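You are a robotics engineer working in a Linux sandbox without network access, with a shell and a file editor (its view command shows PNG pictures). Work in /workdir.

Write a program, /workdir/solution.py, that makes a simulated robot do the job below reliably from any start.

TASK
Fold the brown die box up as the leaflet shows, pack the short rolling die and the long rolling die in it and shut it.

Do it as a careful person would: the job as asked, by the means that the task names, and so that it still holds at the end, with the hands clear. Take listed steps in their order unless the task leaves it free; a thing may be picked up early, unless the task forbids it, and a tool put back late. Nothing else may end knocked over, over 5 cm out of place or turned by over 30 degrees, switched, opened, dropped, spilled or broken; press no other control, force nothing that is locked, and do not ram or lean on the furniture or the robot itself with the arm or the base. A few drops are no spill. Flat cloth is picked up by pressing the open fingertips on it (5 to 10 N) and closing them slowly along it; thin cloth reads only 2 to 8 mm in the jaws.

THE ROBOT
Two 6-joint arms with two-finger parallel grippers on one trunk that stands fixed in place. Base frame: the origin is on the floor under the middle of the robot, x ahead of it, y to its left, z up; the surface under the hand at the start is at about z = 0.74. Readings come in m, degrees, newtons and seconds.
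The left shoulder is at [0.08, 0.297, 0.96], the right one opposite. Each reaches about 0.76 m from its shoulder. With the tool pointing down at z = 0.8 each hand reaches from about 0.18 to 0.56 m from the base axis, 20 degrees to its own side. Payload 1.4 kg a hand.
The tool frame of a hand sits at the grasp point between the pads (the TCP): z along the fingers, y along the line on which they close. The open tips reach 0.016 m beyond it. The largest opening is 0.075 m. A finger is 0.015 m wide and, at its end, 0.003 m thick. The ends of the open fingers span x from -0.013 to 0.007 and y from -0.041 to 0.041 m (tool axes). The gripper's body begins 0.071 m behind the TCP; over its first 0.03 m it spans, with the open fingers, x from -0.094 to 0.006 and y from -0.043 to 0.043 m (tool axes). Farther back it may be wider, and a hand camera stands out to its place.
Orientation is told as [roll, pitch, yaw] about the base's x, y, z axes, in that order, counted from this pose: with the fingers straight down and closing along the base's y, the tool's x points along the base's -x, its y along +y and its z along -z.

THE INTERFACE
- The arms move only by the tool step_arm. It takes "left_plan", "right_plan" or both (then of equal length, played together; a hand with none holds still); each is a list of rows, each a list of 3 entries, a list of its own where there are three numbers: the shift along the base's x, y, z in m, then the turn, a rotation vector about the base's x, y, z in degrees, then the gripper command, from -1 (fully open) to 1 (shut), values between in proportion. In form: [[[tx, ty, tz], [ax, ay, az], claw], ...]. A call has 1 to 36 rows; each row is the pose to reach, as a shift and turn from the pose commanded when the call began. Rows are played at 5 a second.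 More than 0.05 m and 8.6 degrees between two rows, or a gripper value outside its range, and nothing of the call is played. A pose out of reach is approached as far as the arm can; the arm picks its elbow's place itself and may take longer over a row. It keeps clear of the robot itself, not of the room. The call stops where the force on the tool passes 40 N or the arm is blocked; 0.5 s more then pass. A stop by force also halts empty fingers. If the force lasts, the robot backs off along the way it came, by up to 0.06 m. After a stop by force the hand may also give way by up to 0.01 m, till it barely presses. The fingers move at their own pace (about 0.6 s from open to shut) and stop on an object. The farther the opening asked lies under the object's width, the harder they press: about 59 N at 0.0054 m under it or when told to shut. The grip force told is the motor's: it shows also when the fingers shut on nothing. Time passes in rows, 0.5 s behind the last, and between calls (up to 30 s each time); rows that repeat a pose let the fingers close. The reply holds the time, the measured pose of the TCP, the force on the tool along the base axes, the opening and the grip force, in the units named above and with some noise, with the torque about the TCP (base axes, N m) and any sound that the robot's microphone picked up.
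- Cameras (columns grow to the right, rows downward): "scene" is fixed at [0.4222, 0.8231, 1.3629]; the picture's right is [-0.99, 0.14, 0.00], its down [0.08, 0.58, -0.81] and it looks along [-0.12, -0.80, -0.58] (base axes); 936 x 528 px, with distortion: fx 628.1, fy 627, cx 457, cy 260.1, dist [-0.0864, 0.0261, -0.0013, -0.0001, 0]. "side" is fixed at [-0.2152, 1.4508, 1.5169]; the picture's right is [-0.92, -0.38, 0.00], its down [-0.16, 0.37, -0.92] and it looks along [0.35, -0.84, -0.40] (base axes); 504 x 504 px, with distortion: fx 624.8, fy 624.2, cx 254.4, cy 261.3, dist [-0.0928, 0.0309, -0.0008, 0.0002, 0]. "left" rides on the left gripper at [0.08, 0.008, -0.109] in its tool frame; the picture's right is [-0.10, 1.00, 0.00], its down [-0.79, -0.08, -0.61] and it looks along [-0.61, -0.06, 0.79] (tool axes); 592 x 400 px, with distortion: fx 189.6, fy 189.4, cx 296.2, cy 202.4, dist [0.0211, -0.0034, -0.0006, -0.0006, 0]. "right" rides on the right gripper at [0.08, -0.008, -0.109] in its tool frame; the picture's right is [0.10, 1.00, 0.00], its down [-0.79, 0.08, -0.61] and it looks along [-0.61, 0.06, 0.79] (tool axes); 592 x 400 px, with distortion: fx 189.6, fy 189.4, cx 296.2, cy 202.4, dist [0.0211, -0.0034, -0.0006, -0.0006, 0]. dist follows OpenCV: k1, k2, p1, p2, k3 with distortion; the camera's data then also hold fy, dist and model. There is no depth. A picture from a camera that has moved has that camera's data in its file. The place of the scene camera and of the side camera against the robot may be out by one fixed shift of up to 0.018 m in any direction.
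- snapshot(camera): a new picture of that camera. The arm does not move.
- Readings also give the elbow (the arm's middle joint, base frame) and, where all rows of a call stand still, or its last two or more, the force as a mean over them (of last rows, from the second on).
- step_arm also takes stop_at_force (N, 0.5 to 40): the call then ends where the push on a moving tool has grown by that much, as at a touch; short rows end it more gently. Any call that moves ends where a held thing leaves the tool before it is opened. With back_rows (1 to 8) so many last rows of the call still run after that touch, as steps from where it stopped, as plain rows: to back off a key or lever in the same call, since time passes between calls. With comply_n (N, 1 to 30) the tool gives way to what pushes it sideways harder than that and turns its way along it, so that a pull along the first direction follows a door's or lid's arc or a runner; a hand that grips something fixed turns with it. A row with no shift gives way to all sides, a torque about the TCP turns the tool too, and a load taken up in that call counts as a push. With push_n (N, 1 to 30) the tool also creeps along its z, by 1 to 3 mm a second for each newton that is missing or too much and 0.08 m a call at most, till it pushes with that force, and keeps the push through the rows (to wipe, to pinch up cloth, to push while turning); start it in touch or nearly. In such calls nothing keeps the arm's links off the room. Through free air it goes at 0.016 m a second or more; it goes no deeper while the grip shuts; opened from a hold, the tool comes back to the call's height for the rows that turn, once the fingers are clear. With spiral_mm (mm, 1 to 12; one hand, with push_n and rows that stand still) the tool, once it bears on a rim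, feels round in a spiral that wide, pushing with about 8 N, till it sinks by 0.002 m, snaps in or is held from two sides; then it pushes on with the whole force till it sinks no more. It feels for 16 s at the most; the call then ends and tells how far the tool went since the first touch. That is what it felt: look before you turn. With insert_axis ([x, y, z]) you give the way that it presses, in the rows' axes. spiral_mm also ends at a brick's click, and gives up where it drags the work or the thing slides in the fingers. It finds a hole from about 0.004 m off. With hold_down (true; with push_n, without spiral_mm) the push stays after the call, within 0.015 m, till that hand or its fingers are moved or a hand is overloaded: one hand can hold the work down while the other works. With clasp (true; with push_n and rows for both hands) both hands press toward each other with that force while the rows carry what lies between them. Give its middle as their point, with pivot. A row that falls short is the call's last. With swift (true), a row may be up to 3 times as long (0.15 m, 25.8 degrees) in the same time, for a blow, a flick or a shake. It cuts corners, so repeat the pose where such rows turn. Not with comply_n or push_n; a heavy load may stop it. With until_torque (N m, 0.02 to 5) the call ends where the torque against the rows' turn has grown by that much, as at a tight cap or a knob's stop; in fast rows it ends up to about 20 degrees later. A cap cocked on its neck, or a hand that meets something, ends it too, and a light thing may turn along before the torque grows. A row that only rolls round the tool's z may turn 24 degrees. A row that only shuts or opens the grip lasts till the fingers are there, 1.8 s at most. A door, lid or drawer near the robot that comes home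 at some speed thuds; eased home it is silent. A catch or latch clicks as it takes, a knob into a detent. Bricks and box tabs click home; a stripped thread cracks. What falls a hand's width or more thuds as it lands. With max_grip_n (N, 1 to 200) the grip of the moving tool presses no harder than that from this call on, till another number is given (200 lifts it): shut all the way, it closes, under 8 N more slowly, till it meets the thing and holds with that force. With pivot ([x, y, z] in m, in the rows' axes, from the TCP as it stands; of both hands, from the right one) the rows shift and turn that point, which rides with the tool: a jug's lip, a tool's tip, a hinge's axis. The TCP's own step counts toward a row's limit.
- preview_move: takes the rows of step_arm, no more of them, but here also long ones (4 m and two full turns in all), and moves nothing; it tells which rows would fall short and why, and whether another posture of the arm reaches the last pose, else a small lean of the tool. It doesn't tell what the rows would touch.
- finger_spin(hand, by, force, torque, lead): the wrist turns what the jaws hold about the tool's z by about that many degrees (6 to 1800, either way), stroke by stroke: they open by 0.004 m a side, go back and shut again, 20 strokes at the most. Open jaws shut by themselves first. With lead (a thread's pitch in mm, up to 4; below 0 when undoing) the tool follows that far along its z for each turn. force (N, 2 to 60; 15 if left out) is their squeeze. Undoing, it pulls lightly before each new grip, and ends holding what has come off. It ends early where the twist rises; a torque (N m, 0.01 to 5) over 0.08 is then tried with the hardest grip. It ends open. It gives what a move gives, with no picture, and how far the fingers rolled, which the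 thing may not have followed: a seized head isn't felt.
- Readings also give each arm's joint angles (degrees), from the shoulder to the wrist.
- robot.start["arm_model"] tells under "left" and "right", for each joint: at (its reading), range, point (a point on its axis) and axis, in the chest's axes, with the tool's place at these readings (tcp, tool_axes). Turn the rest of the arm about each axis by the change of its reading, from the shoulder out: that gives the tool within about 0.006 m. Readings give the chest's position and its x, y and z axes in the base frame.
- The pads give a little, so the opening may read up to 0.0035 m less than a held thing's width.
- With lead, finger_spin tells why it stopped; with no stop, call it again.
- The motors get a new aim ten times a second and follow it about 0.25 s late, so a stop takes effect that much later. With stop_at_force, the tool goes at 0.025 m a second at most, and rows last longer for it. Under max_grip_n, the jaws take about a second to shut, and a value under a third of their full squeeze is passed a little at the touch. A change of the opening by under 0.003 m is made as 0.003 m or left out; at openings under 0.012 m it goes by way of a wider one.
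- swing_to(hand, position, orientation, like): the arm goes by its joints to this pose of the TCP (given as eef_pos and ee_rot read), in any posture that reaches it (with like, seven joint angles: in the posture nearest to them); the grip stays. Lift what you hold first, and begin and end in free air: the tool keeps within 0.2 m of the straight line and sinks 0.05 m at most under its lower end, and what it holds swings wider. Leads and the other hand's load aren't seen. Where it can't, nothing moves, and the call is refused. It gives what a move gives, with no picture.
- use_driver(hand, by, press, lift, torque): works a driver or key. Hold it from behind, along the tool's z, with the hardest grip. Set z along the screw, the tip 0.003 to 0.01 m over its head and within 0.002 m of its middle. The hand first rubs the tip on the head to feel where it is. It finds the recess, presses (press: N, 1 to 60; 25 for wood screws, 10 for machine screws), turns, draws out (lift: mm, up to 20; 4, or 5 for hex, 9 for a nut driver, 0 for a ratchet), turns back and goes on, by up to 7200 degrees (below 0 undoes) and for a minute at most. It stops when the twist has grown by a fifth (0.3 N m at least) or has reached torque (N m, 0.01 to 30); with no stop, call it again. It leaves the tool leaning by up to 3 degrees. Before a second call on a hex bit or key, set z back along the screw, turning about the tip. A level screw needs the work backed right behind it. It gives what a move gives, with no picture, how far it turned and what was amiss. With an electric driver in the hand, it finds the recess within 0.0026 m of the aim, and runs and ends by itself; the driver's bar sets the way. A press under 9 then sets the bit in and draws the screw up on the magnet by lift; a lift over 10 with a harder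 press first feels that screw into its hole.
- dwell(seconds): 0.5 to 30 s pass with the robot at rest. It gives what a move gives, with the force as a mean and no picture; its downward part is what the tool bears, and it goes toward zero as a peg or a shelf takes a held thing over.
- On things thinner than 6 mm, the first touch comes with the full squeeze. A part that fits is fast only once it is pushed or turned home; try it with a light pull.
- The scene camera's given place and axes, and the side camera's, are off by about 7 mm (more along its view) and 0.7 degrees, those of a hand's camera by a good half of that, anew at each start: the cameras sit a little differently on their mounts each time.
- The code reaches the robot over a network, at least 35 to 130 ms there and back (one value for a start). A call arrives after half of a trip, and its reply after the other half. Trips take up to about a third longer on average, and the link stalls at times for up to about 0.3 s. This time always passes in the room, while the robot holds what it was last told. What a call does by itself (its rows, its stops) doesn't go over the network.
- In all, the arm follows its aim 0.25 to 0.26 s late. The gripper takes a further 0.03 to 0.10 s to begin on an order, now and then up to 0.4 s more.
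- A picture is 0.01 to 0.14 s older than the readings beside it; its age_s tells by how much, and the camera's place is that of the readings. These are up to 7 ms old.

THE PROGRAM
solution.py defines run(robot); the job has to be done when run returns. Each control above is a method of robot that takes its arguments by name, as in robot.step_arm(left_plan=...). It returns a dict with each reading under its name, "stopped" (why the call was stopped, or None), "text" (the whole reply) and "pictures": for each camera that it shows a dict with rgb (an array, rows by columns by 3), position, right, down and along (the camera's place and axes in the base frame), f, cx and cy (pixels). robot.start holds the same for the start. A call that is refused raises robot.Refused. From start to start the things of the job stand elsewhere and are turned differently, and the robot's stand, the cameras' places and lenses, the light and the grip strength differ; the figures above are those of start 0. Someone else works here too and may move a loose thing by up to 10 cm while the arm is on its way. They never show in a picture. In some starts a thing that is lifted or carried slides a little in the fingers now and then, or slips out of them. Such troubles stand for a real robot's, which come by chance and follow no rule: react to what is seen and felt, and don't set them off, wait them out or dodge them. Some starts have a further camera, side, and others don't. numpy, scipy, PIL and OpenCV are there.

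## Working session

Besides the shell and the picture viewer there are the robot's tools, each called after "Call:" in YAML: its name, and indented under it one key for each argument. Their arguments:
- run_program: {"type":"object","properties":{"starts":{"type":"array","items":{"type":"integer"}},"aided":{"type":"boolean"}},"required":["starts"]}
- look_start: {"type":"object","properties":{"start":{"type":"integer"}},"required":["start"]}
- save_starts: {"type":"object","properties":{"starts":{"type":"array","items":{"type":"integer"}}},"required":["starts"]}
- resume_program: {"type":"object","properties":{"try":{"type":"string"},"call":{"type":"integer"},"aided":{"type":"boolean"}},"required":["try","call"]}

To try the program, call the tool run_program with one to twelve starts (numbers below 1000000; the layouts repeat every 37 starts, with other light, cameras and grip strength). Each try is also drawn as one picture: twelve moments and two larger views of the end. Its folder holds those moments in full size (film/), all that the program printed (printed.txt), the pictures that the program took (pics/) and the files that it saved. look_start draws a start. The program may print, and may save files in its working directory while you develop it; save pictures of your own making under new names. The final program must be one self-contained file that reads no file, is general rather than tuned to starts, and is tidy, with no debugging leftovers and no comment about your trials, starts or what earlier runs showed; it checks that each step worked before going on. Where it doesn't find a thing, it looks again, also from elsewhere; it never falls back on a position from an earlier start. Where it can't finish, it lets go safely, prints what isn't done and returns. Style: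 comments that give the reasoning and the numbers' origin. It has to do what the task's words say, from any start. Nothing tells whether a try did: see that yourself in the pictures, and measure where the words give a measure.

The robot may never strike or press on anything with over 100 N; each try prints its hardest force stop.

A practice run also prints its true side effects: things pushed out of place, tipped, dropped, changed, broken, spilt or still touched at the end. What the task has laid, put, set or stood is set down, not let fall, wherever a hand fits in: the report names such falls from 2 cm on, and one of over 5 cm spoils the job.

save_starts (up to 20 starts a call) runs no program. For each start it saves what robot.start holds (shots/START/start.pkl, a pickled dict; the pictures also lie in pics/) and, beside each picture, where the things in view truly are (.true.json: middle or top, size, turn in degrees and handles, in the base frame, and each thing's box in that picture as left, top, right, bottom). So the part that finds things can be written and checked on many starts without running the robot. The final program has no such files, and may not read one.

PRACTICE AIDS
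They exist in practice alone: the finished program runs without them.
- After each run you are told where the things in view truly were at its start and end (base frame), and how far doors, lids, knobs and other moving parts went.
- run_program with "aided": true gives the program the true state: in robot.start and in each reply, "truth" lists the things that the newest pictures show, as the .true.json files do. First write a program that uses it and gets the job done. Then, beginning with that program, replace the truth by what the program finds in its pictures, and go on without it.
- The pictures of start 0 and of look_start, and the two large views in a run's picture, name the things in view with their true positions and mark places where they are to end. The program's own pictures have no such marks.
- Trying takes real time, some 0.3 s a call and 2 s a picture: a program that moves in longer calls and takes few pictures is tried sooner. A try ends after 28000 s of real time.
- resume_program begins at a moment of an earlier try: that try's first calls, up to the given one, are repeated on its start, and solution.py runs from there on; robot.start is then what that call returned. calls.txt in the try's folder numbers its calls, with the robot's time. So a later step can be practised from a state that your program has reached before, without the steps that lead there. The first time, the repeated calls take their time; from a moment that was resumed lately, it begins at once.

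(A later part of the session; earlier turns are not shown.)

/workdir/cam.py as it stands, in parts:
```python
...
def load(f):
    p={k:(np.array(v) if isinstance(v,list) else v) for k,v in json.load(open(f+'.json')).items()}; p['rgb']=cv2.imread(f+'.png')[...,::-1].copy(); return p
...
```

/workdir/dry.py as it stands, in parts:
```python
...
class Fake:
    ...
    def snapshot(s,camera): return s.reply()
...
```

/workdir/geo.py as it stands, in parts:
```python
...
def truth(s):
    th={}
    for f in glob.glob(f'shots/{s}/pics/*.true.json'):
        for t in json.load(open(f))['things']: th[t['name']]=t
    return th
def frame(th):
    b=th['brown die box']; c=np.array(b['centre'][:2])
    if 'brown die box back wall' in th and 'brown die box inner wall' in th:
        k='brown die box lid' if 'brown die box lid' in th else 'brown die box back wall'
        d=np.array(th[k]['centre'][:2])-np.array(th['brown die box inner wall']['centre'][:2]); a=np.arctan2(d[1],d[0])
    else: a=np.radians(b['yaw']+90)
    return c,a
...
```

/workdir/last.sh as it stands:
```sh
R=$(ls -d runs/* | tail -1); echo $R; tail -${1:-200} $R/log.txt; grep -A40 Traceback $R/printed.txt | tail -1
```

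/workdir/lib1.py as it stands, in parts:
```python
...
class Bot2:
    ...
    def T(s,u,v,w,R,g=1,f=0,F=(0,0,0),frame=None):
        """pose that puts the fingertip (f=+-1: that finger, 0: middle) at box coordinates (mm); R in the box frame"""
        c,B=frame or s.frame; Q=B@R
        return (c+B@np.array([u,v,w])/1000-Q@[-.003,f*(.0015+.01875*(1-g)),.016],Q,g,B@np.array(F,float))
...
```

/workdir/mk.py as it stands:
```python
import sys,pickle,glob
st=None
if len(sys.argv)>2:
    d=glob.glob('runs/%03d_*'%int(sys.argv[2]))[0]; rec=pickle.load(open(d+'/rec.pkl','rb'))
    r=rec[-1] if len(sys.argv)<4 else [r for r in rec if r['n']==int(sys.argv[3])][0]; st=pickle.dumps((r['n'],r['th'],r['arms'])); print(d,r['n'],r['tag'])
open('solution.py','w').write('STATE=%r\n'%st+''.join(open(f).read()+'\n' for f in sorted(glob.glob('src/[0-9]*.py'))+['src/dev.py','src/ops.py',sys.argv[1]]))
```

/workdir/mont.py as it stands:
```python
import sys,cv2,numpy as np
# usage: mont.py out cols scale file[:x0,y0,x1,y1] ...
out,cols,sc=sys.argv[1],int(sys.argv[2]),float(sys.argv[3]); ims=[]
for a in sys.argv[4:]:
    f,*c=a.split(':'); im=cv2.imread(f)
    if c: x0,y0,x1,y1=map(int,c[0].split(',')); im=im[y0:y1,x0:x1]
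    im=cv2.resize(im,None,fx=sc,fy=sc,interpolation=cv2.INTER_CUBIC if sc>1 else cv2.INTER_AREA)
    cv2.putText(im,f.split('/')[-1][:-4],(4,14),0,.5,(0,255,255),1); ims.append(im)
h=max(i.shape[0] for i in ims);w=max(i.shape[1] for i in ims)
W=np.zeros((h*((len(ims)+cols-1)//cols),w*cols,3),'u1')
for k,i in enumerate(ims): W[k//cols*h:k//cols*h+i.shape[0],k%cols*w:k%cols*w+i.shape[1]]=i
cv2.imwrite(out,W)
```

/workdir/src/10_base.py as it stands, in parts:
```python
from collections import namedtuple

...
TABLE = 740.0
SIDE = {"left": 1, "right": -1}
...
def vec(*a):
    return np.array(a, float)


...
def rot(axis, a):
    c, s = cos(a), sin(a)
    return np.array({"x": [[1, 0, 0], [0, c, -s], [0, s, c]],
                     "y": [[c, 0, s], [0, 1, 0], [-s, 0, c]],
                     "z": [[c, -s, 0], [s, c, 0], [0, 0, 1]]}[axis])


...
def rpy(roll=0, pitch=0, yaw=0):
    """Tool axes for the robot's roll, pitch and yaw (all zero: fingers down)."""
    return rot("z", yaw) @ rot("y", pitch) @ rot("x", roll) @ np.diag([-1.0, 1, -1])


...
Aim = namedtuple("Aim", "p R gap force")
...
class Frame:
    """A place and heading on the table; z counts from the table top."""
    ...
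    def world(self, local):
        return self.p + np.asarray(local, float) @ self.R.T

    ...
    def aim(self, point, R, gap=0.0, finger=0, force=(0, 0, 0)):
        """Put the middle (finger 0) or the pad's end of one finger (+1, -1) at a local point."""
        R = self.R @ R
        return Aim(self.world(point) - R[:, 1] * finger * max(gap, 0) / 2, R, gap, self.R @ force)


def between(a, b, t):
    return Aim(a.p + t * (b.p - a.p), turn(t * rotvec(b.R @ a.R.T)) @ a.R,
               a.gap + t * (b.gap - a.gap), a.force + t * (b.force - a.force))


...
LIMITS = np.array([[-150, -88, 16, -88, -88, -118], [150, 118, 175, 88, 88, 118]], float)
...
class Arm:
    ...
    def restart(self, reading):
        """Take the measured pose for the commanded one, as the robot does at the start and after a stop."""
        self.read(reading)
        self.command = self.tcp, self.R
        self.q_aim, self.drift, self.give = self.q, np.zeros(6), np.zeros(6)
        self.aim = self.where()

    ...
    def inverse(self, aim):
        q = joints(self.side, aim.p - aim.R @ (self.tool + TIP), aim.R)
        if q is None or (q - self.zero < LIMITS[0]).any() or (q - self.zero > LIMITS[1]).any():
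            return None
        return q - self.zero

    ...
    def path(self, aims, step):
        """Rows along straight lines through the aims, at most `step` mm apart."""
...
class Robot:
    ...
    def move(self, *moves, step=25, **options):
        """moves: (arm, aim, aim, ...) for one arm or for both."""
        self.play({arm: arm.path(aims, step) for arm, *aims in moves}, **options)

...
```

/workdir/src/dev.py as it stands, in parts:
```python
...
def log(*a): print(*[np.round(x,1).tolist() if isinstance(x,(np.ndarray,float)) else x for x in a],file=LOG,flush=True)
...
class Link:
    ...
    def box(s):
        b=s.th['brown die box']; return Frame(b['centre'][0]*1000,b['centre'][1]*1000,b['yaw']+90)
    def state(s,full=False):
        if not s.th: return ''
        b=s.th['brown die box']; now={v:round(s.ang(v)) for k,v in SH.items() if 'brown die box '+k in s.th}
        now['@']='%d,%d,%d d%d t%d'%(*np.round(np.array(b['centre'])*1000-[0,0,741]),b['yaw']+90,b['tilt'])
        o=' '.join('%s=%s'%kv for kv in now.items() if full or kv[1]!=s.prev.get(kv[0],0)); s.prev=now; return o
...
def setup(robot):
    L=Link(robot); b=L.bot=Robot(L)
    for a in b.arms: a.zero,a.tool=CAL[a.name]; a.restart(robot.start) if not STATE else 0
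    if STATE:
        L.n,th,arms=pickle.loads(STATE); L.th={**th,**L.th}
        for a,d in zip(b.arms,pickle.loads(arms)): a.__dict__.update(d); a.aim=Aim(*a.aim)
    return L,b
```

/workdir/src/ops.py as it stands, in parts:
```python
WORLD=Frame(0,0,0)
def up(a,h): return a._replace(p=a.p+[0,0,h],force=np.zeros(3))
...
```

View /workdir/runs/019_start22/pics/052_right.png

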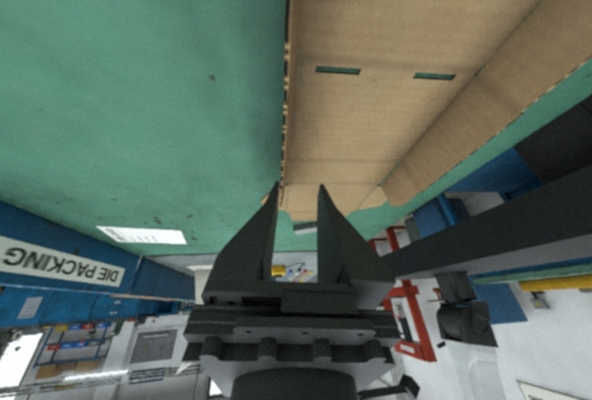

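View /workdir/start0/pics/000_scene.png

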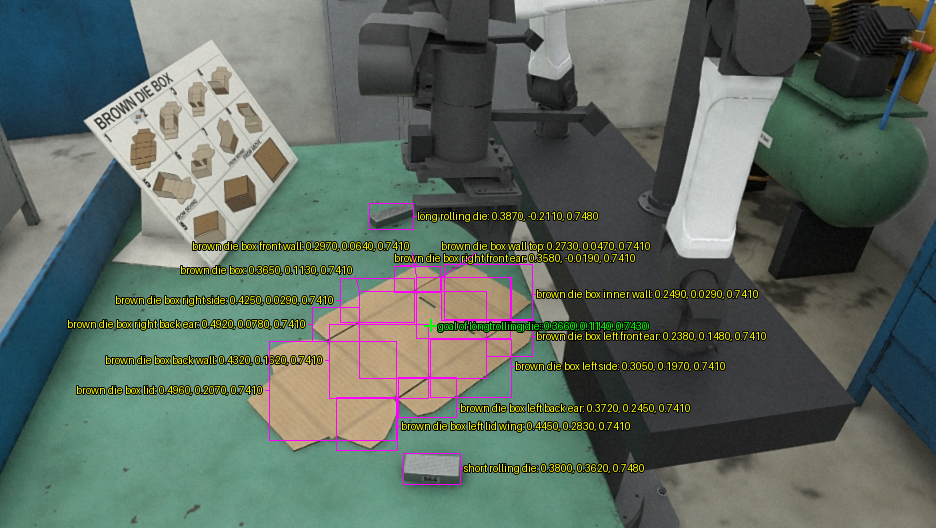

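```bash
cd /workdir; cat > /tmp/c.py <<'E'
import sys; sys.path.insert(0,'/workdir')
import pickle,numpy as np
from geo import *; from cam import *
for s in range(0,37,2):
    d=pickle.load(open(f'shots/{s}/start.pkl','rb')); th=truth(s); c,a=frame(th); o=''
    for cam in('scene','left','right'):
        p=d['pictures'][cam]; f=p['rgb'].reshape(-1,3).astype(float)+1; k=(f[:,1]-f[:,0])/(f[:,1]+f[:,0]); kb=(f[:,1]-f[:,2])/(f[:,1]+f[:,2])
        g=(k>.12)&(kb>0)&(f[:,1]>60); cd=(k<-.04)&(kb>.07)&(f[:,1]>80)&(k>-.2)
        o+=' | %s %s %.2f %s %.2f'%(cam[0],np.median(f[g],0).astype(int),np.median(k[g]),np.median(f[cd],0).astype(int),np.median(k[cd]))
    print(s,th['brown die box']['centre'][2],np.round(d['chest position'],3),o)
print(d.keys()); print({k:v for k,v in d['pictures']['left'].items() if k!='rgb'})
E
python3 /tmp/c.py; python3 mont.py v/z.png 2 4 runs/019_start22/pics/052_right.png:250,20,400,120 runs/019_start22/pics/052_right.png:360,110,510,210 start0/pics/000_left.png:250,60,400,160 shots/22/pics/000_scene.png:380,260,530,360; ls shots/22/pics
```

```text
0 0.741 [-0.    0.    0.96]  | s [ 96 144 124] 0.20 [184 160 124] -0.07 | l [ 99 147 125] 0.20 [180 158 119] -0.07 | r [ 92 136 116] 0.19 [179 156 119] -0.07
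2 0.741 [0.   0.   0.96]  | s [ 82 121 100] 0.19 [169 144 106] -0.08 | l [ 82 119 100] 0.19 [154 131  98] -0.08 | r [ 81 108  85] 0.15 [151 133 108] -0.05
4 0.741 [0.   0.   0.96]  | s [62 97 87] 0.22 [128 113  90] -0.07 | l [ 74 114 101] 0.21 [137 119  94] -0.07 | r [ 70 106  95] 0.20 [135 117  92] -0.07
6 0.741 [-0.    0.    0.96]  | s [ 94 135 112] 0.18 [167 148 112] -0.08 | l [ 78 110  86] 0.17 [119 105  76] -0.07 | r [110 156 126] 0.17 [194 172  91] -0.07
8 0.741 [-0.    0.    0.96]  | s [65 99 85] 0.20 [129 112  85] -0.07 | l [ 67 105  92] 0.22 [134 119  92] -0.06 | r [ 69 111 100] 0.23 [136 124  99] -0.04
10 0.741 [-0.   -0.    0.96]  | s [ 72 111  91] 0.21 [147 128  95] -0.07 | l [ 73 119 102] 0.24 [134 121  84] -0.05 | r [ 93 129 103] 0.16 [168 144  92] -0.08
12 0.741 [0.   0.   0.96]  | s [ 95 139 111] 0.19 [179 153 110] -0.08 | l [ 83 119  92] 0.18 [132 117  74] -0.08 | r [ 94 125  95] 0.14 [150 132 103] -0.05
14 0.741 [-0.   -0.    0.96]  | s [ 81 132 117] 0.24 [115  98  71] -0.05 | l [ 74 112  99] 0.21 [140 122  96] -0.07 | r [ 67 103  88] 0.21 [140 122  93] -0.07
16 0.741 [-0.   -0.    0.96]  | s [ 95 144 120] 0.20 [189 162 123] -0.08 | l [ 87 131 112] 0.20 [161 141 106] -0.06 | r [ 68 103  88] 0.20 [131 115  87] -0.07
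18 0.741 [-0.   -0.    0.96]  | s [102 146 121] 0.18 [185 156 118] -0.09 | l [111 162 136] 0.19 [200 173 130] -0.07 | r [ 90 123 101] 0.16 [161 138  96] -0.09
20 0.741 [ 0.   -0.    0.96]  | s [ 93 134 109] 0.18 [171 146 107] -0.08 | l [104 148 119] 0.18 [160 143  89] -0.08 | r [116 163 132] 0.17 [210 185 119] -0.08
22 0.741 [ 0.   -0.    0.96]  | s [ 85 126 106] 0.19 [160 138 105] -0.08 | l [ 63 101  89] 0.23 [118 107  83] -0.05 | r [ 81 124 107] 0.21 [155 137 105] -0.06
24 0.741 [0.   0.   0.96]  | s [100 139 108] 0.16 [132 120  97] -0.05 | l [ 88 124  98] 0.17 [165 138  97] -0.10 | r [ 82 117  95] 0.18 [169 143 103] -0.08
26 0.741 [-0.   -0.    0.96]  | s [ 90 132 111] 0.19 [165 141 107] -0.08 | l [ 88 127 108] 0.18 [151 128  96] -0.08 | r [64 96 83] 0.20 [122 105  80] -0.07
28 0.741 [ 0.   -0.    0.96]  | s [ 99 151 132] 0.21 [186 165 130] -0.06 | l [106 160 145] 0.20 [196 175 142] -0.06 | r [101 158 142] 0.22 [201 185 150] -0.04
30 0.741 [ 0.   -0.    0.96]  | s [ 95 141 113] 0.20 [180 156 113] -0.07 | l [ 97 137 109] 0.17 [172 145 105] -0.09 | r [ 92 134 108] 0.19 [169 147 106] -0.08
32 0.741 [-0.   -0.    0.96]  | s [71 99 77] 0.16 [125 107  80] -0.07 | l [ 69 105  87] 0.21 [132 115  85] -0.07 | r [ 84 120  96] 0.17 [160 133  95] -0.09
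34 0.741 [-0.    0.    0.96]  | s [ 93 130 103] 0.16 [139 122  96] -0.07 | l [ 84 124  99] 0.20 [144 127  74] -0.07 | r [ 87 131 104] 0.20 [179 159 113] -0.06
36 0.741 [-0.   -0.    0.96]  | s [ 91 140 124] 0.21 [177 158 126] -0.06 | l [111 166 143] 0.20 [208 182 140] -0.07 | r [ 94 143 124] 0.21 [179 159 124] -0.06
dict_keys(['stopped', 'text', 't', 'left_eef_pos', 'left_ee_rot', 'left_wrist_force', 'left_ft_torque', 'left_finger_gap', 'left_gripper_force', 'left_joint angles', 'left_elbow', 'right_eef_pos', 'right_ee_rot', 'right_wrist_force', 'right_ft_torque', 'right_finger_gap', 'right_gripper_force', 'right_joint angles', 'right_elbow', 'chest position', 'chest axes', 'pictures', 'arm_model'])
{'position': array([0.242 , 0.5387, 1.0596]), 'right': array([0.0957, 0.995 , 0.03  ]), 'down': array([ 0.786 , -0.0941,  0.611 ]), 'along': array([ 0.6107, -0.0349, -0.791 ]), 'f': 189.6, 'cx': 296.2, 'cy': 202.4, 'fy': 189.4, 'dist': array([ 0.0211, -0.0034, -0.0006, -0.0006,  0.    ]), 'model': 'radial', 'age_s': 0.028}
000_left.json
000_left.png
000_left.true.json
000_right.json
000_right.png
000_right.true.json
000_scene.json
000_scene.png
000_scene.true.json
000_side.json
000_side.png
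000_side.true.json
```

View /workdir/v/z.png

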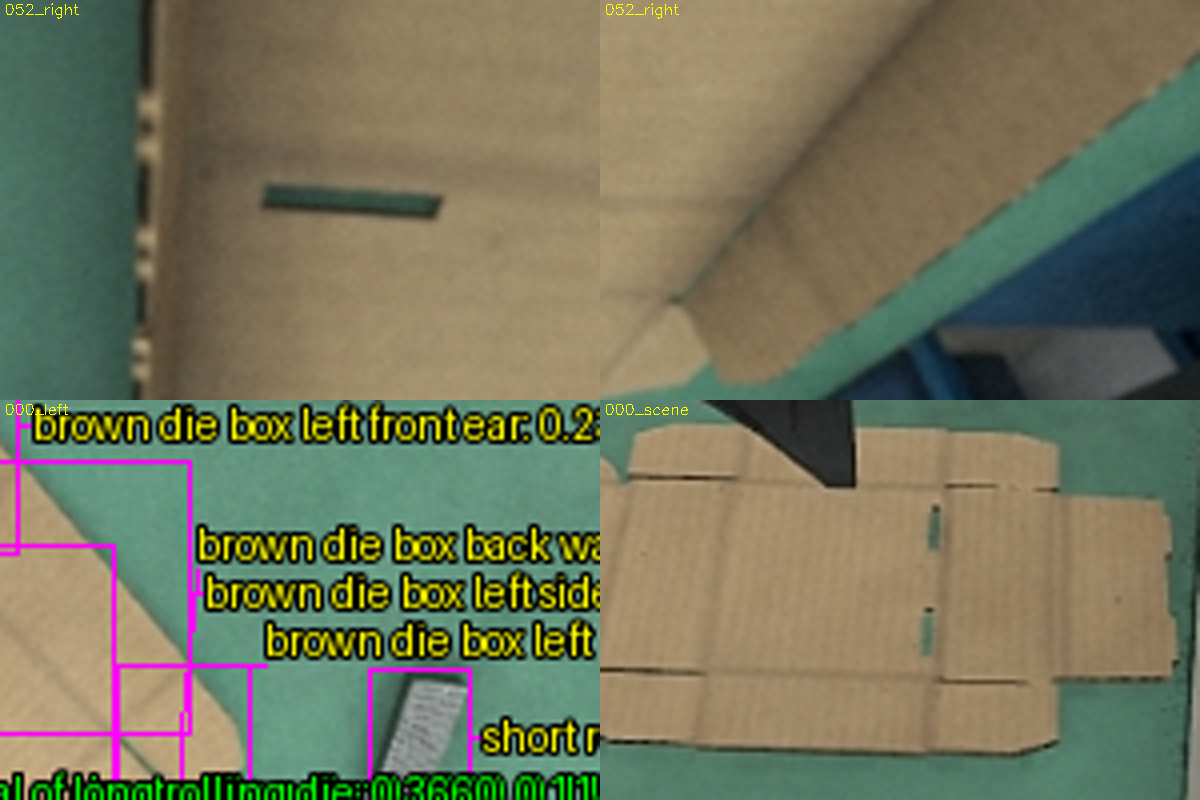

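```bash
cd /workdir; cat > src/20_shapes.py <<'E'
# -------------------------------------------------------------------- shapes

# The blank, measured flat: u runs from the middle of the base toward the lid,
# v to the left of that. The card is 3 mm thick and folds about its mid-plane.
CARD = 3.0
HALF_U, HALF_V = 56.5, 76.5     # the base, from its middle to its creases
WALL = 53.2                     # height of the walls, and half the length of a side
Panel = namedtuple("Panel", "parent crease way outlines")


def both_halves(*points):
    return list(points) + [(u, -v) for u, v in points]


def panels():
    """Each panel: what it hangs on, a point of its crease, the way it points when flat, convex outlines."""
    tabs = [[(u, s * v) for u in (-160, -168.5) for v in (26.5, 57.5)] for s in (1, -1)]
    wing = (114.5, 72), (118.6, 87), (130, 98.5), (145, 109), (162.6, 118), (186, 118), (204, 72)
    ear = (53.2, 79.5), (111.7, 79.5), (111.7, 119), (92, 127.8), (53.2, 127.8)
    table = {
        "base": Panel(None, None, None, [both_halves((-HALF_U, HALF_V), (HALF_U, HALF_V))]),
        "front": Panel("base", (-HALF_U, 0), (-1, 0), [both_halves((-HALF_U, 78), (-109.7, 78))]),
        "top": Panel("front", (-109.7, 0), (-1, 0), [both_halves((-109.7, 75), (-116.5, 75))]),
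        "inner": Panel("top", (-116.5, 0), (-1, 0), [both_halves((-116.5, 75), (-165.5, 71))] + tabs),
        "back": Panel("base", (HALF_U, 0), (1, 0), [both_halves((HALF_U, 76), (109.7, 76))]),
        "lid": Panel("back", (109.7, 0), (1, 0), [both_halves((109.7, 72), (212.5, 72))]),
        "flap": Panel("lid", (212.5, 0), (1, 0), [both_halves((212.5, 68.5), (256, 56.8))])}
    for name, s in SIDE.items():
        table[name + " side"] = Panel("base", (0, s * HALF_V), (0, s),
                                      [[(u, s * v) for u in (-WALL, WALL) for v in (HALF_V, HALF_V + WALL)]])
        table[name + " wing"] = Panel("lid", (0, s * 72), (0, s), [[(u, s * v) for u, v in wing]])
        for end, e in ("front", -1), ("back", 1):
            table["%s %s ear" % (name, end)] = Panel(name + " side", (e * WALL, 0), (e, 0),
                                                     [[(e * u, s * v) for u, v in ear]])
    return table


PANELS = panels()


class Thing:
    """Something that stands on the table; `state` holds x, y, yaw and whatever else shapes it."""

    def __init__(self, **state):
        self.state = state

    @property
    def frame(self):
        return Frame(self.state["x"], self.state["y"], self.state["yaw"])

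    def but(self, changes):
        other = copy.copy(self)
        other.state = {**self.state, **changes}
        return other


class Box(Thing):
    """The blank in any state of folding: its state also holds each crease's angle (0: flat)."""

    def __init__(self, x, y, yaw):
        super().__init__(x=x, y=y, yaw=yaw, **{name: 0.0 for name in PANELS if name != "base"})

    def poses(self):
        """For each panel the turn and shift that take its flat (u, v, 0) into the room."""
        frame = self.frame
        poses = {"base": (frame.R, frame.world((0, 0, CARD / 2)))}
        for name, panel in list(PANELS.items())[1:]:
            R, t = poses[panel.parent]
            du, dv = panel.way
            folded = R @ (rot("x", dv * self.state[name]) if dv else rot("y", -du * self.state[name]))
            poses[name] = folded, t + (R - folded) @ vec(*panel.crease, 0)
        return poses

    SLABS = [(name, np.array([(u, v, w) for u, v in outline for w in (-CARD / 2, CARD / 2)]))
             for name, panel in PANELS.items() for outline in panel.outlines]

    def solids(self):
        poses = self.poses()
        return [corners @ poses[name][0].T + poses[name][1] for name, corners in self.SLABS]


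class Die(Thing):
    WIDTH, HEIGHT = 28.0, 16.0

    def __init__(self, x, y, yaw, length):
        super().__init__(x=x, y=y, yaw=yaw, length=length, z=0.0)

    def solids(self):
        return [self.frame.world([(u * self.state["length"] / 2, v * self.WIDTH / 2, self.state["z"] + w)
                                  for u in (-1, 1) for v in (-1, 1) for w in (0, self.HEIGHT)])]
E
sed -i 's/^from collections import namedtuple/import copy\nfrom collections import namedtuple/' src/10_base.py
cat > src/e6.py <<'E'
def run(robot):
    L,b=setup(robot); rng=np.random.default_rng(1); F=L.box()
    for a in b.arms: a.zero,a.tool=np.zeros(6),np.zeros(3); a.restart(robot.start)
    pts=np.vstack(Box(*F.p[:2],F.yaw).solids()); mid=pts.mean(0)
    for W,O in (b.arms,b.arms[::-1]):
        b.move((O,up(O.aim,20),WORLD.aim((260,400*O.side,230),rpy(0,0,30*O.side),75)),step=40)
        poses=[]
        while len(poses)<16:
            R=rpy(rng.uniform(-35,35),rng.uniform(-45,10),rng.uniform(-120,120)); p=vec(*(mid[:2]+rng.uniform(-130,130,2)),TABLE+rng.uniform(75,170))
            a=Aim(p,R,75,np.zeros(3)); q=W.inverse(a)
            if q is None or min((q-LIMITS[0]).min(),(LIMITS[1]-q).min())<14 or p[1]*W.side<-90 or p[0]<250: continue
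            d=(pts-p-R@[83,0,-125])@R@np.array([[0,1,0],[-.79,0,-.61],[-.61,0,.79]]).T; x,y=d[:,0]/d[:,2],d[:,1]/d[:,2]
            if ((d[:,2]>0)&(abs(x)<1.5)&(y>-1)&((y<.1)|(abs(x)>.6))).mean()<.75: continue
            poses.append((q[5],a))
        for i,(_,a) in enumerate(sorted(poses,key=lambda t:t[0])):
            try:
                g=W.aim; b.move((W,up(between(g,a,.5),25),a),step=40); L.snapshot(camera=W.name)
            except Trouble as e: log('trouble',e); return
        L.snapshot(camera='scene')
        for yaw,pitch,roll in ((60,-30,0),(0,0,-20*W.side),(-50,-10,0)):
            a=F.aim((0,0,3),F.R.T@rpy(roll,pitch,yaw-20*W.side),0)
            b.move((W,up(a,90)),step=40); b.move((W,up(a,20)),step=15); L.snapshot(camera=W.name)
            L.tag='touch'; b.move((W,up(a,-14),up(a,-14)),step=4); L.snapshot(camera=W.name)
            L.tag='press'; b.move((W,up(a,-32),up(a,-32)),step=4); L.snapshot(camera=W.name)
            b.move((W,up(a,90)),step=20)
E
python3 mk.py src/e6.py; python3 dry.py; python3 - <<'E'
from geo import *
for s in range(37):
    th=truth(s); c,a=frame(th); l=[t for n,t in th.items() if 'leaf' in n]
    print(s,np.round(c*1000),round(np.degrees(a)),np.round(l[0]['centre'][:2],2) if l else '',end=' ; ')
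E
```

```text
1 step_ clear 194 margin 1 T2
last: ['116', 'step_'] T136
0 [365. 113.] 36  ; 1 [426.  63.] 7  ; 2 [383. -35.] 18  ; 3 [458. 133.] 47  ; 4 [367. -43.] -27  ; 5 [402. -12.] -114  ; 6 [493. 129.] 53  ; 7 [375.  32.] -105  ; 8 [288.   5.] -37  ; 9 [496.  68.] 33  ; 10 [472. -58.] -13  ; 11 [486. -64.] 59  ; 12 [465. -78.] -30  ; 13 [464.  46.] 177  ; 14 [ 314. -137.] 38 [ 0.61 -0.42] ; 15 [395.  83.] 4  ; 16 [420.  25.] 20  ; 17 [417.  73.] 1  ; 18 [457. -92.] 112  ; 19 [470. 120.] 264  ; 20 [469. -79.] -19  ; 21 [288. -21.] 40 [ 0.57 -0.37] ; 22 [362. -63.] 4  ; 23 [440. -24.] 74  ; 24 [524. 133.] 182  ; 25 [410.  -1.] 205  ; 26 [399.  59.] 196  ; 27 [461.  -6.] 6  ; 28 [470.  61.] 6  ; 29 [478. 135.] -9  ; 30 [418. 135.] 76  ; 31 [363. 276.] 93  ; 32 [405. -54.] 72  ; 33 [354. 157.] 8  ; 34 [447.  30.] 21  ; 35 [398. -16.] 196  ; 36 [436.  47.] 10  ; 
```

Call:
run_program:
  starts: [22,15,26,1]
  aided: true

```text
start 22: the program ran to its end; ended at 148 s after 116 calls; force stops 0; side effects: none; picture: runs/020_start22/film.png
truly, at the start (base frame, m): brown die box middle [0.362, -0.063, 0.741], turned -86.0 degrees; short rolling die middle [0.464, 0.232, 0.748], turned -105.0 degrees; brown die box inside top [0.364, -0.063, 0.743], turned -86.0 degrees; long rolling die middle [0.285, -0.327, 0.748], turned -23.0 degrees; brown die box left side middle [0.355, 0.04, 0.741], turned to -0.0 degrees (shut 90.0, open 0.0); brown die box left front ear middle [0.272, 0.033, 0.741], turned to -0.0 degrees (shut 90.0, open 0.0); brown die box left back ear middle [0.437, 0.046, 0.741], turned to 0.0 degrees (shut 90.0, open 0.0); brown die box front wall middle [0.279, -0.07, 0.741], turned to -0.0 degrees (shut 90.0,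 open 0.0); brown die box right front ear middle [0.288, -0.172, 0.741], turned to -0.0 degrees (shut 90.0, open 0.0); brown die box right side middle [0.37, -0.166, 0.741], turned to -0.0 degrees (shut 90.0, open 0.0); brown die box wall top middle [0.25, -0.072, 0.741], turned to -0.0 degrees (shut 90.0, open 0.0); brown die box back wall middle [0.446, -0.057, 0.741], turned to -0.0 degrees (shut 90.0, open 0.0); brown die box left lid wing middle [0.519, 0.039, 0.741], turned to 0.0 degrees (shut 90.0, open 0.0); brown die box inner wall middle [0.22, -0.074, 0.741], turned to -0.0 degrees (shut 90.0, open 0.0); brown die box right back ear middle [0.453, -0.16, 0.741], turned to 0.0 degrees (shut 90.0, open 0.0); brown die box lid middle [0.523, -0.051, 0.741], turned to -0.0 degrees (shut 90.0, open 0.0)
truly, at the end (base frame, m): brown die box middle [0.362, -0.063, 0.741], turned -86.0 degrees; short rolling die middle [0.464, 0.232, 0.748], turned -105.0 degrees; brown die box inside top [0.364, -0.063, 0.743], turned -86.0 degrees; long rolling die middle [0.285, -0.327, 0.748], turned -23.0 degrees; brown die box front wall middle [0.279, -0.069, 0.742], turned to 0.0 degrees (shut 90.0, open 0.0); brown die box back wall middle [0.445, -0.056, 0.742], turned to 0.0 degrees (shut 90.0, open 0.0); brown die box right side middle [0.37, -0.166, 0.742], turned to 0.1 degrees (shut 90.0, open 0.0); brown die box left side middle [0.355, 0.04, 0.742], turned to 0.0 degrees (shut 90.0, open 0.0); brown die box wall top middle [0.249, -0.071, 0.742], turned to -0.0 degrees (shut 90.0, open 0.0); brown die box right front ear middle [0.288, -0.172, 0.742], turned to -0.0 degrees (shut 90.0, open 0.0); brown die box right back ear middle [0.452, -0.159, 0.742],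 turned to 0.1 degrees (shut 90.0, open 0.0); brown die box left front ear middle [0.272, 0.034, 0.742], turned to -0.0 degrees (shut 90.0, open 0.0); brown die box left back ear middle [0.437, 0.046, 0.742], turned to 0.1 degrees (shut 90.0, open 0.0); brown die box inner wall middle [0.22, -0.073, 0.742], turned to -0.0 degrees (shut 90.0, open 0.0); brown die box lid middle [0.523, -0.051, 0.742], turned to -0.0 degrees (shut 90.0, open 0.0); brown die box right lid wing middle [0.533, -0.141, 0.742], turned to 0.0 degrees (shut 90.0, open 0.0)
truly, parts that move: brown die box left side turns from 90 (shut) to 0 (open) degrees: -0 at the start, -0 to -0 on the way, 0 at the end; brown die box left front ear turns from 90 (shut) to 0 (open) degrees: -0 at the start, -0 to -0 on the way, -0 at the end; brown die box left back ear turns from 90 (shut) to 0 (open) degrees: 0 at the start, 0 to 0.1 on the way, 0.1 at the end; brown die box front wall turns from 90 (shut) to 0 (open) degrees: -0 at the start, -0 to -0 on the way, 0 at the end; brown die box right front ear turns from 90 (shut) to 0 (open) degrees: -0 at the start, -0 to -0 on the way, -0 at the end; brown die box right side turns from 90 (shut) to 0 (open) degrees: -0 at the start, -0 to 0.1 on the way, 0.1 at the end; brown die box wall top turns from 90 (shut) to 0 (open) degrees: -0 at the start, -0 to -0 on the way, -0 at the end; brown die box back wall turns from 90 (shut) to 0 (open) degrees: -0 at the start, -0 to 0.1 on the way, 0 at the end

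start 15: the program ran to its end; ended at 5 s after 2 calls; force stops 0; side effects: none; picture: runs/020_start15/film.png
truly, at the start (base frame, m): brown die box middle [0.395, 0.083, 0.741], turned -86.0 degrees; short rolling die middle [0.39, 0.341, 0.748], turned 163.0 degrees; brown die box inside top [0.397, 0.083, 0.743], turned -86.0 degrees; long rolling die middle [0.332, -0.185, 0.748], turned 48.0 degrees; brown die box left front ear middle [0.306, 0.18, 0.741], turned to -0.0 degrees (shut 90.0, open 0.0); brown die box left side middle [0.389, 0.185, 0.741], turned to -0.0 degrees (shut 90.0, open 0.0); brown die box right front ear middle [0.319, -0.026, 0.741], turned to -0.0 degrees (shut 90.0, open 0.0); brown die box front wall middle [0.312, 0.077, 0.741], turned to -0.0 degrees (shut 90.0, open 0.0); brown die box inner wall middle [0.253, 0.073, 0.741], turned to -0.0 degrees (shut 90.0, open 0.0); brown die box left back ear middle [0.471, 0.191, 0.741], turned to 0.0 degrees (shut 90.0, open 0.0); brown die box wall top middle [0.282, 0.075, 0.741], turned to -0.0 degrees (shut 90.0, open 0.0); brown die box right side middle [0.402, -0.02, 0.741], turned to -0.0 degrees (shut 90.0, open 0.0); brown die box back wall middle [0.478, 0.088, 0.741], turned to -0.0 degrees (shut 90.0, open 0.0); brown die box right back ear middle [0.484, -0.015, 0.741], turned to 0.0 degrees (shut 90.0, open 0.0); brown die box left lid wing middle [0.553, 0.184, 0.741], turned to 0.0 degrees (shut 90.0, open 0.0); brown die box lid middle [0.556, 0.093, 0.741], turned to -0.0 degrees (shut 90.0, open 0.0)
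truly, at the end (base frame, m): brown die box middle [0.395, 0.083, 0.741], turned -86.0 degrees; short rolling die middle [0.39, 0.341, 0.748], turned 163.0 degrees; brown die box inside top [0.397, 0.083, 0.743], turned -86.0 degrees; long rolling die middle [0.332, -0.185, 0.748], turned 48.0 degrees; brown die box right front ear middle [0.319, -0.026, 0.741], turned to -0.0 degrees (shut 90.0, open 0.0); brown die box wall top middle [0.282, 0.075, 0.741], turned to -0.0 degrees (shut 90.0, open 0.0); brown die box inner wall middle [0.253, 0.073, 0.741], turned to -0.0 degrees (shut 90.0, open 0.0); brown die box front wall middle [0.312, 0.077, 0.741], turned to -0.0 degrees (shut 90.0, open 0.0); brown die box right side middle [0.402, -0.02, 0.741], turned to -0.0 degrees (shut 90.0, open 0.0); brown die box left front ear middle [0.306, 0.18, 0.741], turned to -0.0 degrees (shut 90.0, open 0.0); brown die box right back ear middle [0.484, -0.015, 0.741], turned to 0.0 degrees (shut 90.0, open 0.0); brown die box back wall middle [0.478, 0.088, 0.741], turned to -0.0 degrees (shut 90.0, open 0.0); brown die box left side middle [0.389, 0.185, 0.741], turned to -0.0 degrees (shut 90.0, open 0.0); brown die box left back ear middle [0.471, 0.191, 0.741], turned to 0.0 degrees (shut 90.0, open 0.0); brown die box right lid wing middle [0.565, 0.002, 0.741], turned to 0.0 degrees (shut 90.0, open 0.0); brown die box lid middle [0.556, 0.093, 0.741], turned to -0.0 degrees (shut 90.0, open 0.0)
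truly, parts that move: brown die box left front ear turns from 90 (shut) to 0 (open) degrees: -0 at the start, -0 to -0 on the way, -0 at the end; brown die box left side turns from 90 (shut) to 0 (open) degrees: -0 at the start, -0 to -0 on the way, -0 at the end; brown die box right front ear turns from 90 (shut) to 0 (open) degrees: -0 at the start, -0 to -0 on the way, -0 at the end; brown die box front wall turns from 90 (shut) to 0 (open) degrees: -0 at the start, -0 to -0 on the way, -0 at the end; brown die box inner wall turns from 90 (shut) to 0 (open) degrees: -0 at the start, -0 to -0 on the way, -0 at the end; brown die box left back ear turns from 90 (shut) to 0 (open) degrees: 0 at the start, 0 to 0 on the way, 0 at the end; brown die box wall top turns from 90 (shut) to 0 (open) degrees: -0 at the start, -0 to -0 on the way, -0 at the end; brown die box right side turns from 90 (shut) to 0 (open) degrees: -0 at the start, -0 to -0 on the way, -0 at the end

start 26: the program crashed; ended at 100 s after 84 calls; force stops 0; side effects: none; picture: runs/020_start26/film.png
truly, at the start (base frame, m): brown die box middle [0.399, 0.059, 0.741], turned 106.0 degrees; short rolling die middle [0.455, 0.31, 0.748], turned -168.0 degrees; brown die box inside top [0.397, 0.059, 0.743], turned 106.0 degrees; long rolling die middle [0.297, -0.251, 0.748], turned 52.0 degrees; brown die box left back ear middle [0.347, -0.062, 0.741], turned to 0.0 degrees (shut 90.0, open 0.0); brown die box left lid wing middle [0.266, -0.073, 0.741], turned to 0.0 degrees (shut 90.0, open 0.0); brown die box left side middle [0.427, -0.04, 0.741], turned to -0.0 degrees (shut 90.0, open 0.0); brown die box back wall middle [0.319, 0.037, 0.741], turned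 to -0.0 degrees (shut 90.0, open 0.0); brown die box lid middle [0.244, 0.016, 0.741], turned to -0.0 degrees (shut 90.0, open 0.0); brown die box lid flap middle [0.173, -0.004, 0.741], turned to -0.0 degrees (shut 90.0, open 0.0); brown die box left front ear middle [0.506, -0.018, 0.741], turned to -0.0 degrees (shut 90.0, open 0.0); brown die box right lid wing middle [0.217, 0.102, 0.741], turned to 0.0 degrees (shut 90.0, open 0.0); brown die box front wall middle [0.479, 0.081, 0.741], turned to -0.0 degrees (shut 90.0, open 0.0); brown die box right back ear middle [0.292, 0.136, 0.741], turned to 0.0 degrees (shut 90.0, open 0.0); brown die box wall top middle [0.508, 0.089, 0.741], turned to -0.0 degrees (shut 90.0, open 0.0); brown die box right side middle [0.371, 0.158, 0.741], turned to -0.0 degrees (shut 90.0, open 0.0)
truly, at the end (base frame, m): brown die box middle [0.399, 0.059, 0.741], turned 106.0 degrees; short rolling die middle [0.455, 0.31, 0.748], turned -168.0 degrees; brown die box inside top [0.398, 0.059, 0.743], turned 106.0 degrees; long rolling die middle [0.297, -0.251, 0.748], turned 52.0 degrees; brown die box left lid wing middle [0.266, -0.072, 0.742], turned to -0.0 degrees (shut 90.0, open 0.0); brown die box left back ear middle [0.348, -0.062, 0.742], turned to 0.0 degrees (shut 90.0, open 0.0); brown die box lid middle [0.244, 0.016, 0.742], turned to -0.0 degrees (shut 90.0, open 0.0); brown die box lid flap middle [0.173, -0.004, 0.741], turned to -0.0 degrees (shut 90.0, open 0.0); brown die box back wall middle [0.319, 0.037, 0.742], turned to 0.0 degrees (shut 90.0, open 0.0); brown die box left side middle [0.427, -0.04, 0.742], turned to 0.0 degrees (shut 90.0, open 0.0); brown die box right lid wing middle [0.217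, 0.102, 0.742], turned to 0.0 degrees (shut 90.0, open 0.0); brown die box right back ear middle [0.292, 0.136, 0.742], turned to 0.0 degrees (shut 90.0, open 0.0); brown die box left front ear middle [0.506, -0.018, 0.742], turned to -0.0 degrees (shut 90.0, open 0.0); brown die box right side middle [0.371, 0.158, 0.742], turned to 0.0 degrees (shut 90.0, open 0.0); brown die box front wall middle [0.479, 0.082, 0.742], turned to 0.0 degrees (shut 90.0, open 0.0); brown die box wall top middle [0.508, 0.09, 0.742], turned to -0.0 degrees (shut 90.0, open 0.0)
truly, parts that move: brown die box left back ear turns from 90 (shut) to 0 (open) degrees: 0 at the start, 0 to 0 on the way, 0 at the end; brown die box left lid wing turns from 90 (shut) to 0 (open) degrees: 0 at the start, 0 to 0 on the way, -0 at the end; brown die box left side turns from 90 (shut) to 0 (open) degrees: -0 at the start, -0 to -0 on the way, 0 at the end; brown die box back wall turns from 90 (shut) to 0 (open) degrees: -0 at the start, -0 to 0.1 on the way, 0 at the end; brown die box lid turns from 90 (shut) to 0 (open) degrees: -0 at the start, -0 to -0 on the way, -0 at the end; brown die box lid flap turns from 90 (shut) to 0 (open) degrees: -0 at the start, -0 to -0 on the way, -0 at the end; brown die box left front ear turns from 90 (shut) to 0 (open) degrees: -0 at the start, -0 to -0 on the way, -0 at the end; brown die box right lid wing turns from 90 (shut) to 0 (open) degrees: 0 at the start, 0 to 0 on the way, 0 at the end
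Traceback (most recent call last):
  File "solution.py", line 454, in run
    g=W.aim; b.move((W,up(between(g,a,.5),25),a),step=40); L.snapshot(camera=W.name)
             ~~~~~~^^^^^^^^^^^^^^^^^^^^^^^^^^^^^^^^^^^^^^
  File "solution.py", line 234, in move
    self.play({arm: arm.path(aims, step) for arm, *aims in moves}, **options)
    ~~~~~~~~~^^^^^^^^^^^^^^^^^^^^^^^^^^^^^^^^^^^^^^^^^^^^^^^^^^^^^^^^^^^^^^^^
  File "solution.py", line 226, in play
    reply = self.link.step_arm(**plans, **options)
  File "solution.py", line 354, in call
    r=getattr(s.r,name)(**k); s.n+=1; s.note(r); b=s.bot
Refused: row 1 steps farther than a row can; nothing moved

start 1: the program crashed; ended at 119 s after 100 calls; force stops 0; side effects: none; picture: runs/020_start1/film.png
truly, at the start (base frame, m): brown die box middle [0.426, 0.063, 0.741], turned -83.0 degrees; short rolling die middle [0.319, 0.271, 0.748], turned -156.0 degrees; brown die box inside top [0.428, 0.063, 0.743], turned -83.0 degrees; long rolling die middle [0.503, -0.161, 0.748], turned -57.0 degrees; brown die box left front ear middle [0.332, 0.155, 0.741], turned to -0.0 degrees (shut 90.0, open 0.0); brown die box left side middle [0.414, 0.165, 0.741], turned to -0.0 degrees (shut 90.0, open 0.0); brown die box left back ear middle [0.496, 0.175, 0.741], turned to 0.0 degrees (shut 90.0, open 0.0); brown die box front wall middle [0.344, 0.053, 0.741], turned to -0.0 degrees (shut 90.0, open 0.0); brown die box wall top middle [0.314, 0.049, 0.741], turned to -0.0 degrees (shut 90.0, open 0.0); brown die box inner wall middle [0.285, 0.045, 0.741], turned to -0.0 degrees (shut 90.0, open 0.0); brown die box back wall middle [0.509, 0.073, 0.741], turned to -0.0 degrees (shut 90.0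, open 0.0); brown die box left lid wing middle [0.578, 0.173, 0.741], turned to 0.0 degrees (shut 90.0, open 0.0); brown die box right front ear middle [0.357, -0.05, 0.741], turned to -0.0 degrees (shut 90.0, open 0.0); brown die box right side middle [0.439, -0.04, 0.741], turned to -0.0 degrees (shut 90.0, open 0.0); brown die box lid middle [0.586, 0.082, 0.741], turned to -0.0 degrees (shut 90.0, open 0.0); brown die box right back ear middle [0.521, -0.029, 0.741], turned to 0.0 degrees (shut 90.0, open 0.0)
truly, at the end (base frame, m): brown die box middle [0.435, 0.072, 0.742], turned -83.0 degrees; short rolling die middle [0.319, 0.271, 0.748], turned -156.0 degrees; brown die box inside top [0.437, 0.072, 0.743], turned -83.0 degrees; long rolling die middle [0.503, -0.161, 0.748], turned -57.0 degrees; brown die box front wall middle [0.353, 0.062, 0.742], turned to 0.0 degrees (shut 90.0, open 0.0); brown die box right side middle [0.448, -0.03, 0.742], turned to 0.1 degrees (shut 90.0, open 0.0); brown die box back wall middle [0.518, 0.082, 0.742], turned to 0.0 degrees (shut 90.0, open 0.0); brown die box wall top middle [0.323, 0.058, 0.742], turned to 0.0 degrees (shut 90.0, open 0.0); brown die box left side middle [0.423, 0.174, 0.742], turned to 0.0 degrees (shut 90.0, open 0.0); brown die box right front ear middle [0.366, -0.041, 0.742], turned to -0.0 degrees (shut 90.0, open 0.0); brown die box inner wall middle [0.294, 0.054, 0.742], turned to 0.0 degrees (shut 90.0, open 0.0); brown die box right back ear middle [0.53, -0.02, 0.742], turned to 0.1 degrees (shut 90.0, open 0.0); brown die box left front ear middle [0.341, 0.164, 0.742], turned to 0.0 degrees (shut 90.0, open 0.0); brown die box left back ear middle [0.505, 0.184, 0.742],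 turned to 0.1 degrees (shut 90.0, open 0.0); brown die box lid middle [0.595, 0.092, 0.742], turned to -0.0 degrees (shut 90.0, open 0.0); brown die box right lid wing middle [0.609, 0.002, 0.742], turned to 0.0 degrees (shut 90.0, open 0.0)
truly, parts that move: brown die box left front ear turns from 90 (shut) to 0 (open) degrees: -0 at the start, -0 to -0 on the way, 0 at the end; brown die box left side turns from 90 (shut) to 0 (open) degrees: -0 at the start, -0 to -0 on the way, 0 at the end; brown die box left back ear turns from 90 (shut) to 0 (open) degrees: 0 at the start, 0 to 0.1 on the way, 0.1 at the end; brown die box front wall turns from 90 (shut) to 0 (open) degrees: -0 at the start, -0 to -0 on the way, 0 at the end; brown die box wall top turns from 90 (shut) to 0 (open) degrees: -0 at the start, -0 to -0 on the way, 0 at the end; brown die box inner wall turns from 90 (shut) to 0 (open) degrees: -0 at the start, -0 to -0 on the way, 0 at the end; brown die box back wall turns from 90 (shut) to 0 (open) degrees: -0 at the start, -0 to -0 on the way, 0 at the end; brown die box left lid wing turns from 90 (shut) to 0 (open) degrees: 0 at the start, 0 to 0 on the way, 0 at the end
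Traceback (most recent call last):
  File "solution.py", line 459, in run
    b.move((W,up(a,90)),step=40); b.move((W,up(a,20)),step=15); L.snapshot(camera=W.name)
    ~~~~~~^^^^^^^^^^^^^^^^^^^^^^
  File "solution.py", line 234, in move
    self.play({arm: arm.path(aims, step) for arm, *aims in moves}, **options)
    ~~~~~~~~~^^^^^^^^^^^^^^^^^^^^^^^^^^^^^^^^^^^^^^^^^^^^^^^^^^^^^^^^^^^^^^^^
  File "solution.py", line 223, in play
    p, R = arm.command = arm.lead(aim)
                         ~~~~~~~~^^^^^
  File "solution.py", line 182, in lead
    raise Trouble("the %s hand does not reach %s" % (self.name, aim.p.round()))
<run_path>.Trouble: the right hand does not reach [426.  63. 833.]
```

```bash
cd /workdir; ls runs | tail -4; sh last.sh 12
```

```text
020_start1
020_start15
020_start22
020_start26
runs/020_start26
60 step_ r-1,3,0 F-11,-5,-1 
62 step_ r-1,0,-1 F4,3,2 
64 step_ r1,-1,1 F5,5,2 
66 step_ r0,-1,0 F-12,-3,-3 
68 step_ r-2,0,0 F2,1,2 
70 step_ r1,-1,1 F5,5,0 
72 step_ r-2,0,-2 F-4,-7,-1 
74 step_ r1,-3,-1 F-4,-2,-2 
76 step_ r1,0,1 F1,0,3 
78 step_ r1,0,-1 F1,0,3 
80 step_ r-1,-2,-1 F4,4,0 
82 step_ r-3,-4,-2 F1,-3,2 
Refused: row 1 steps farther than a row can; nothing moved
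```

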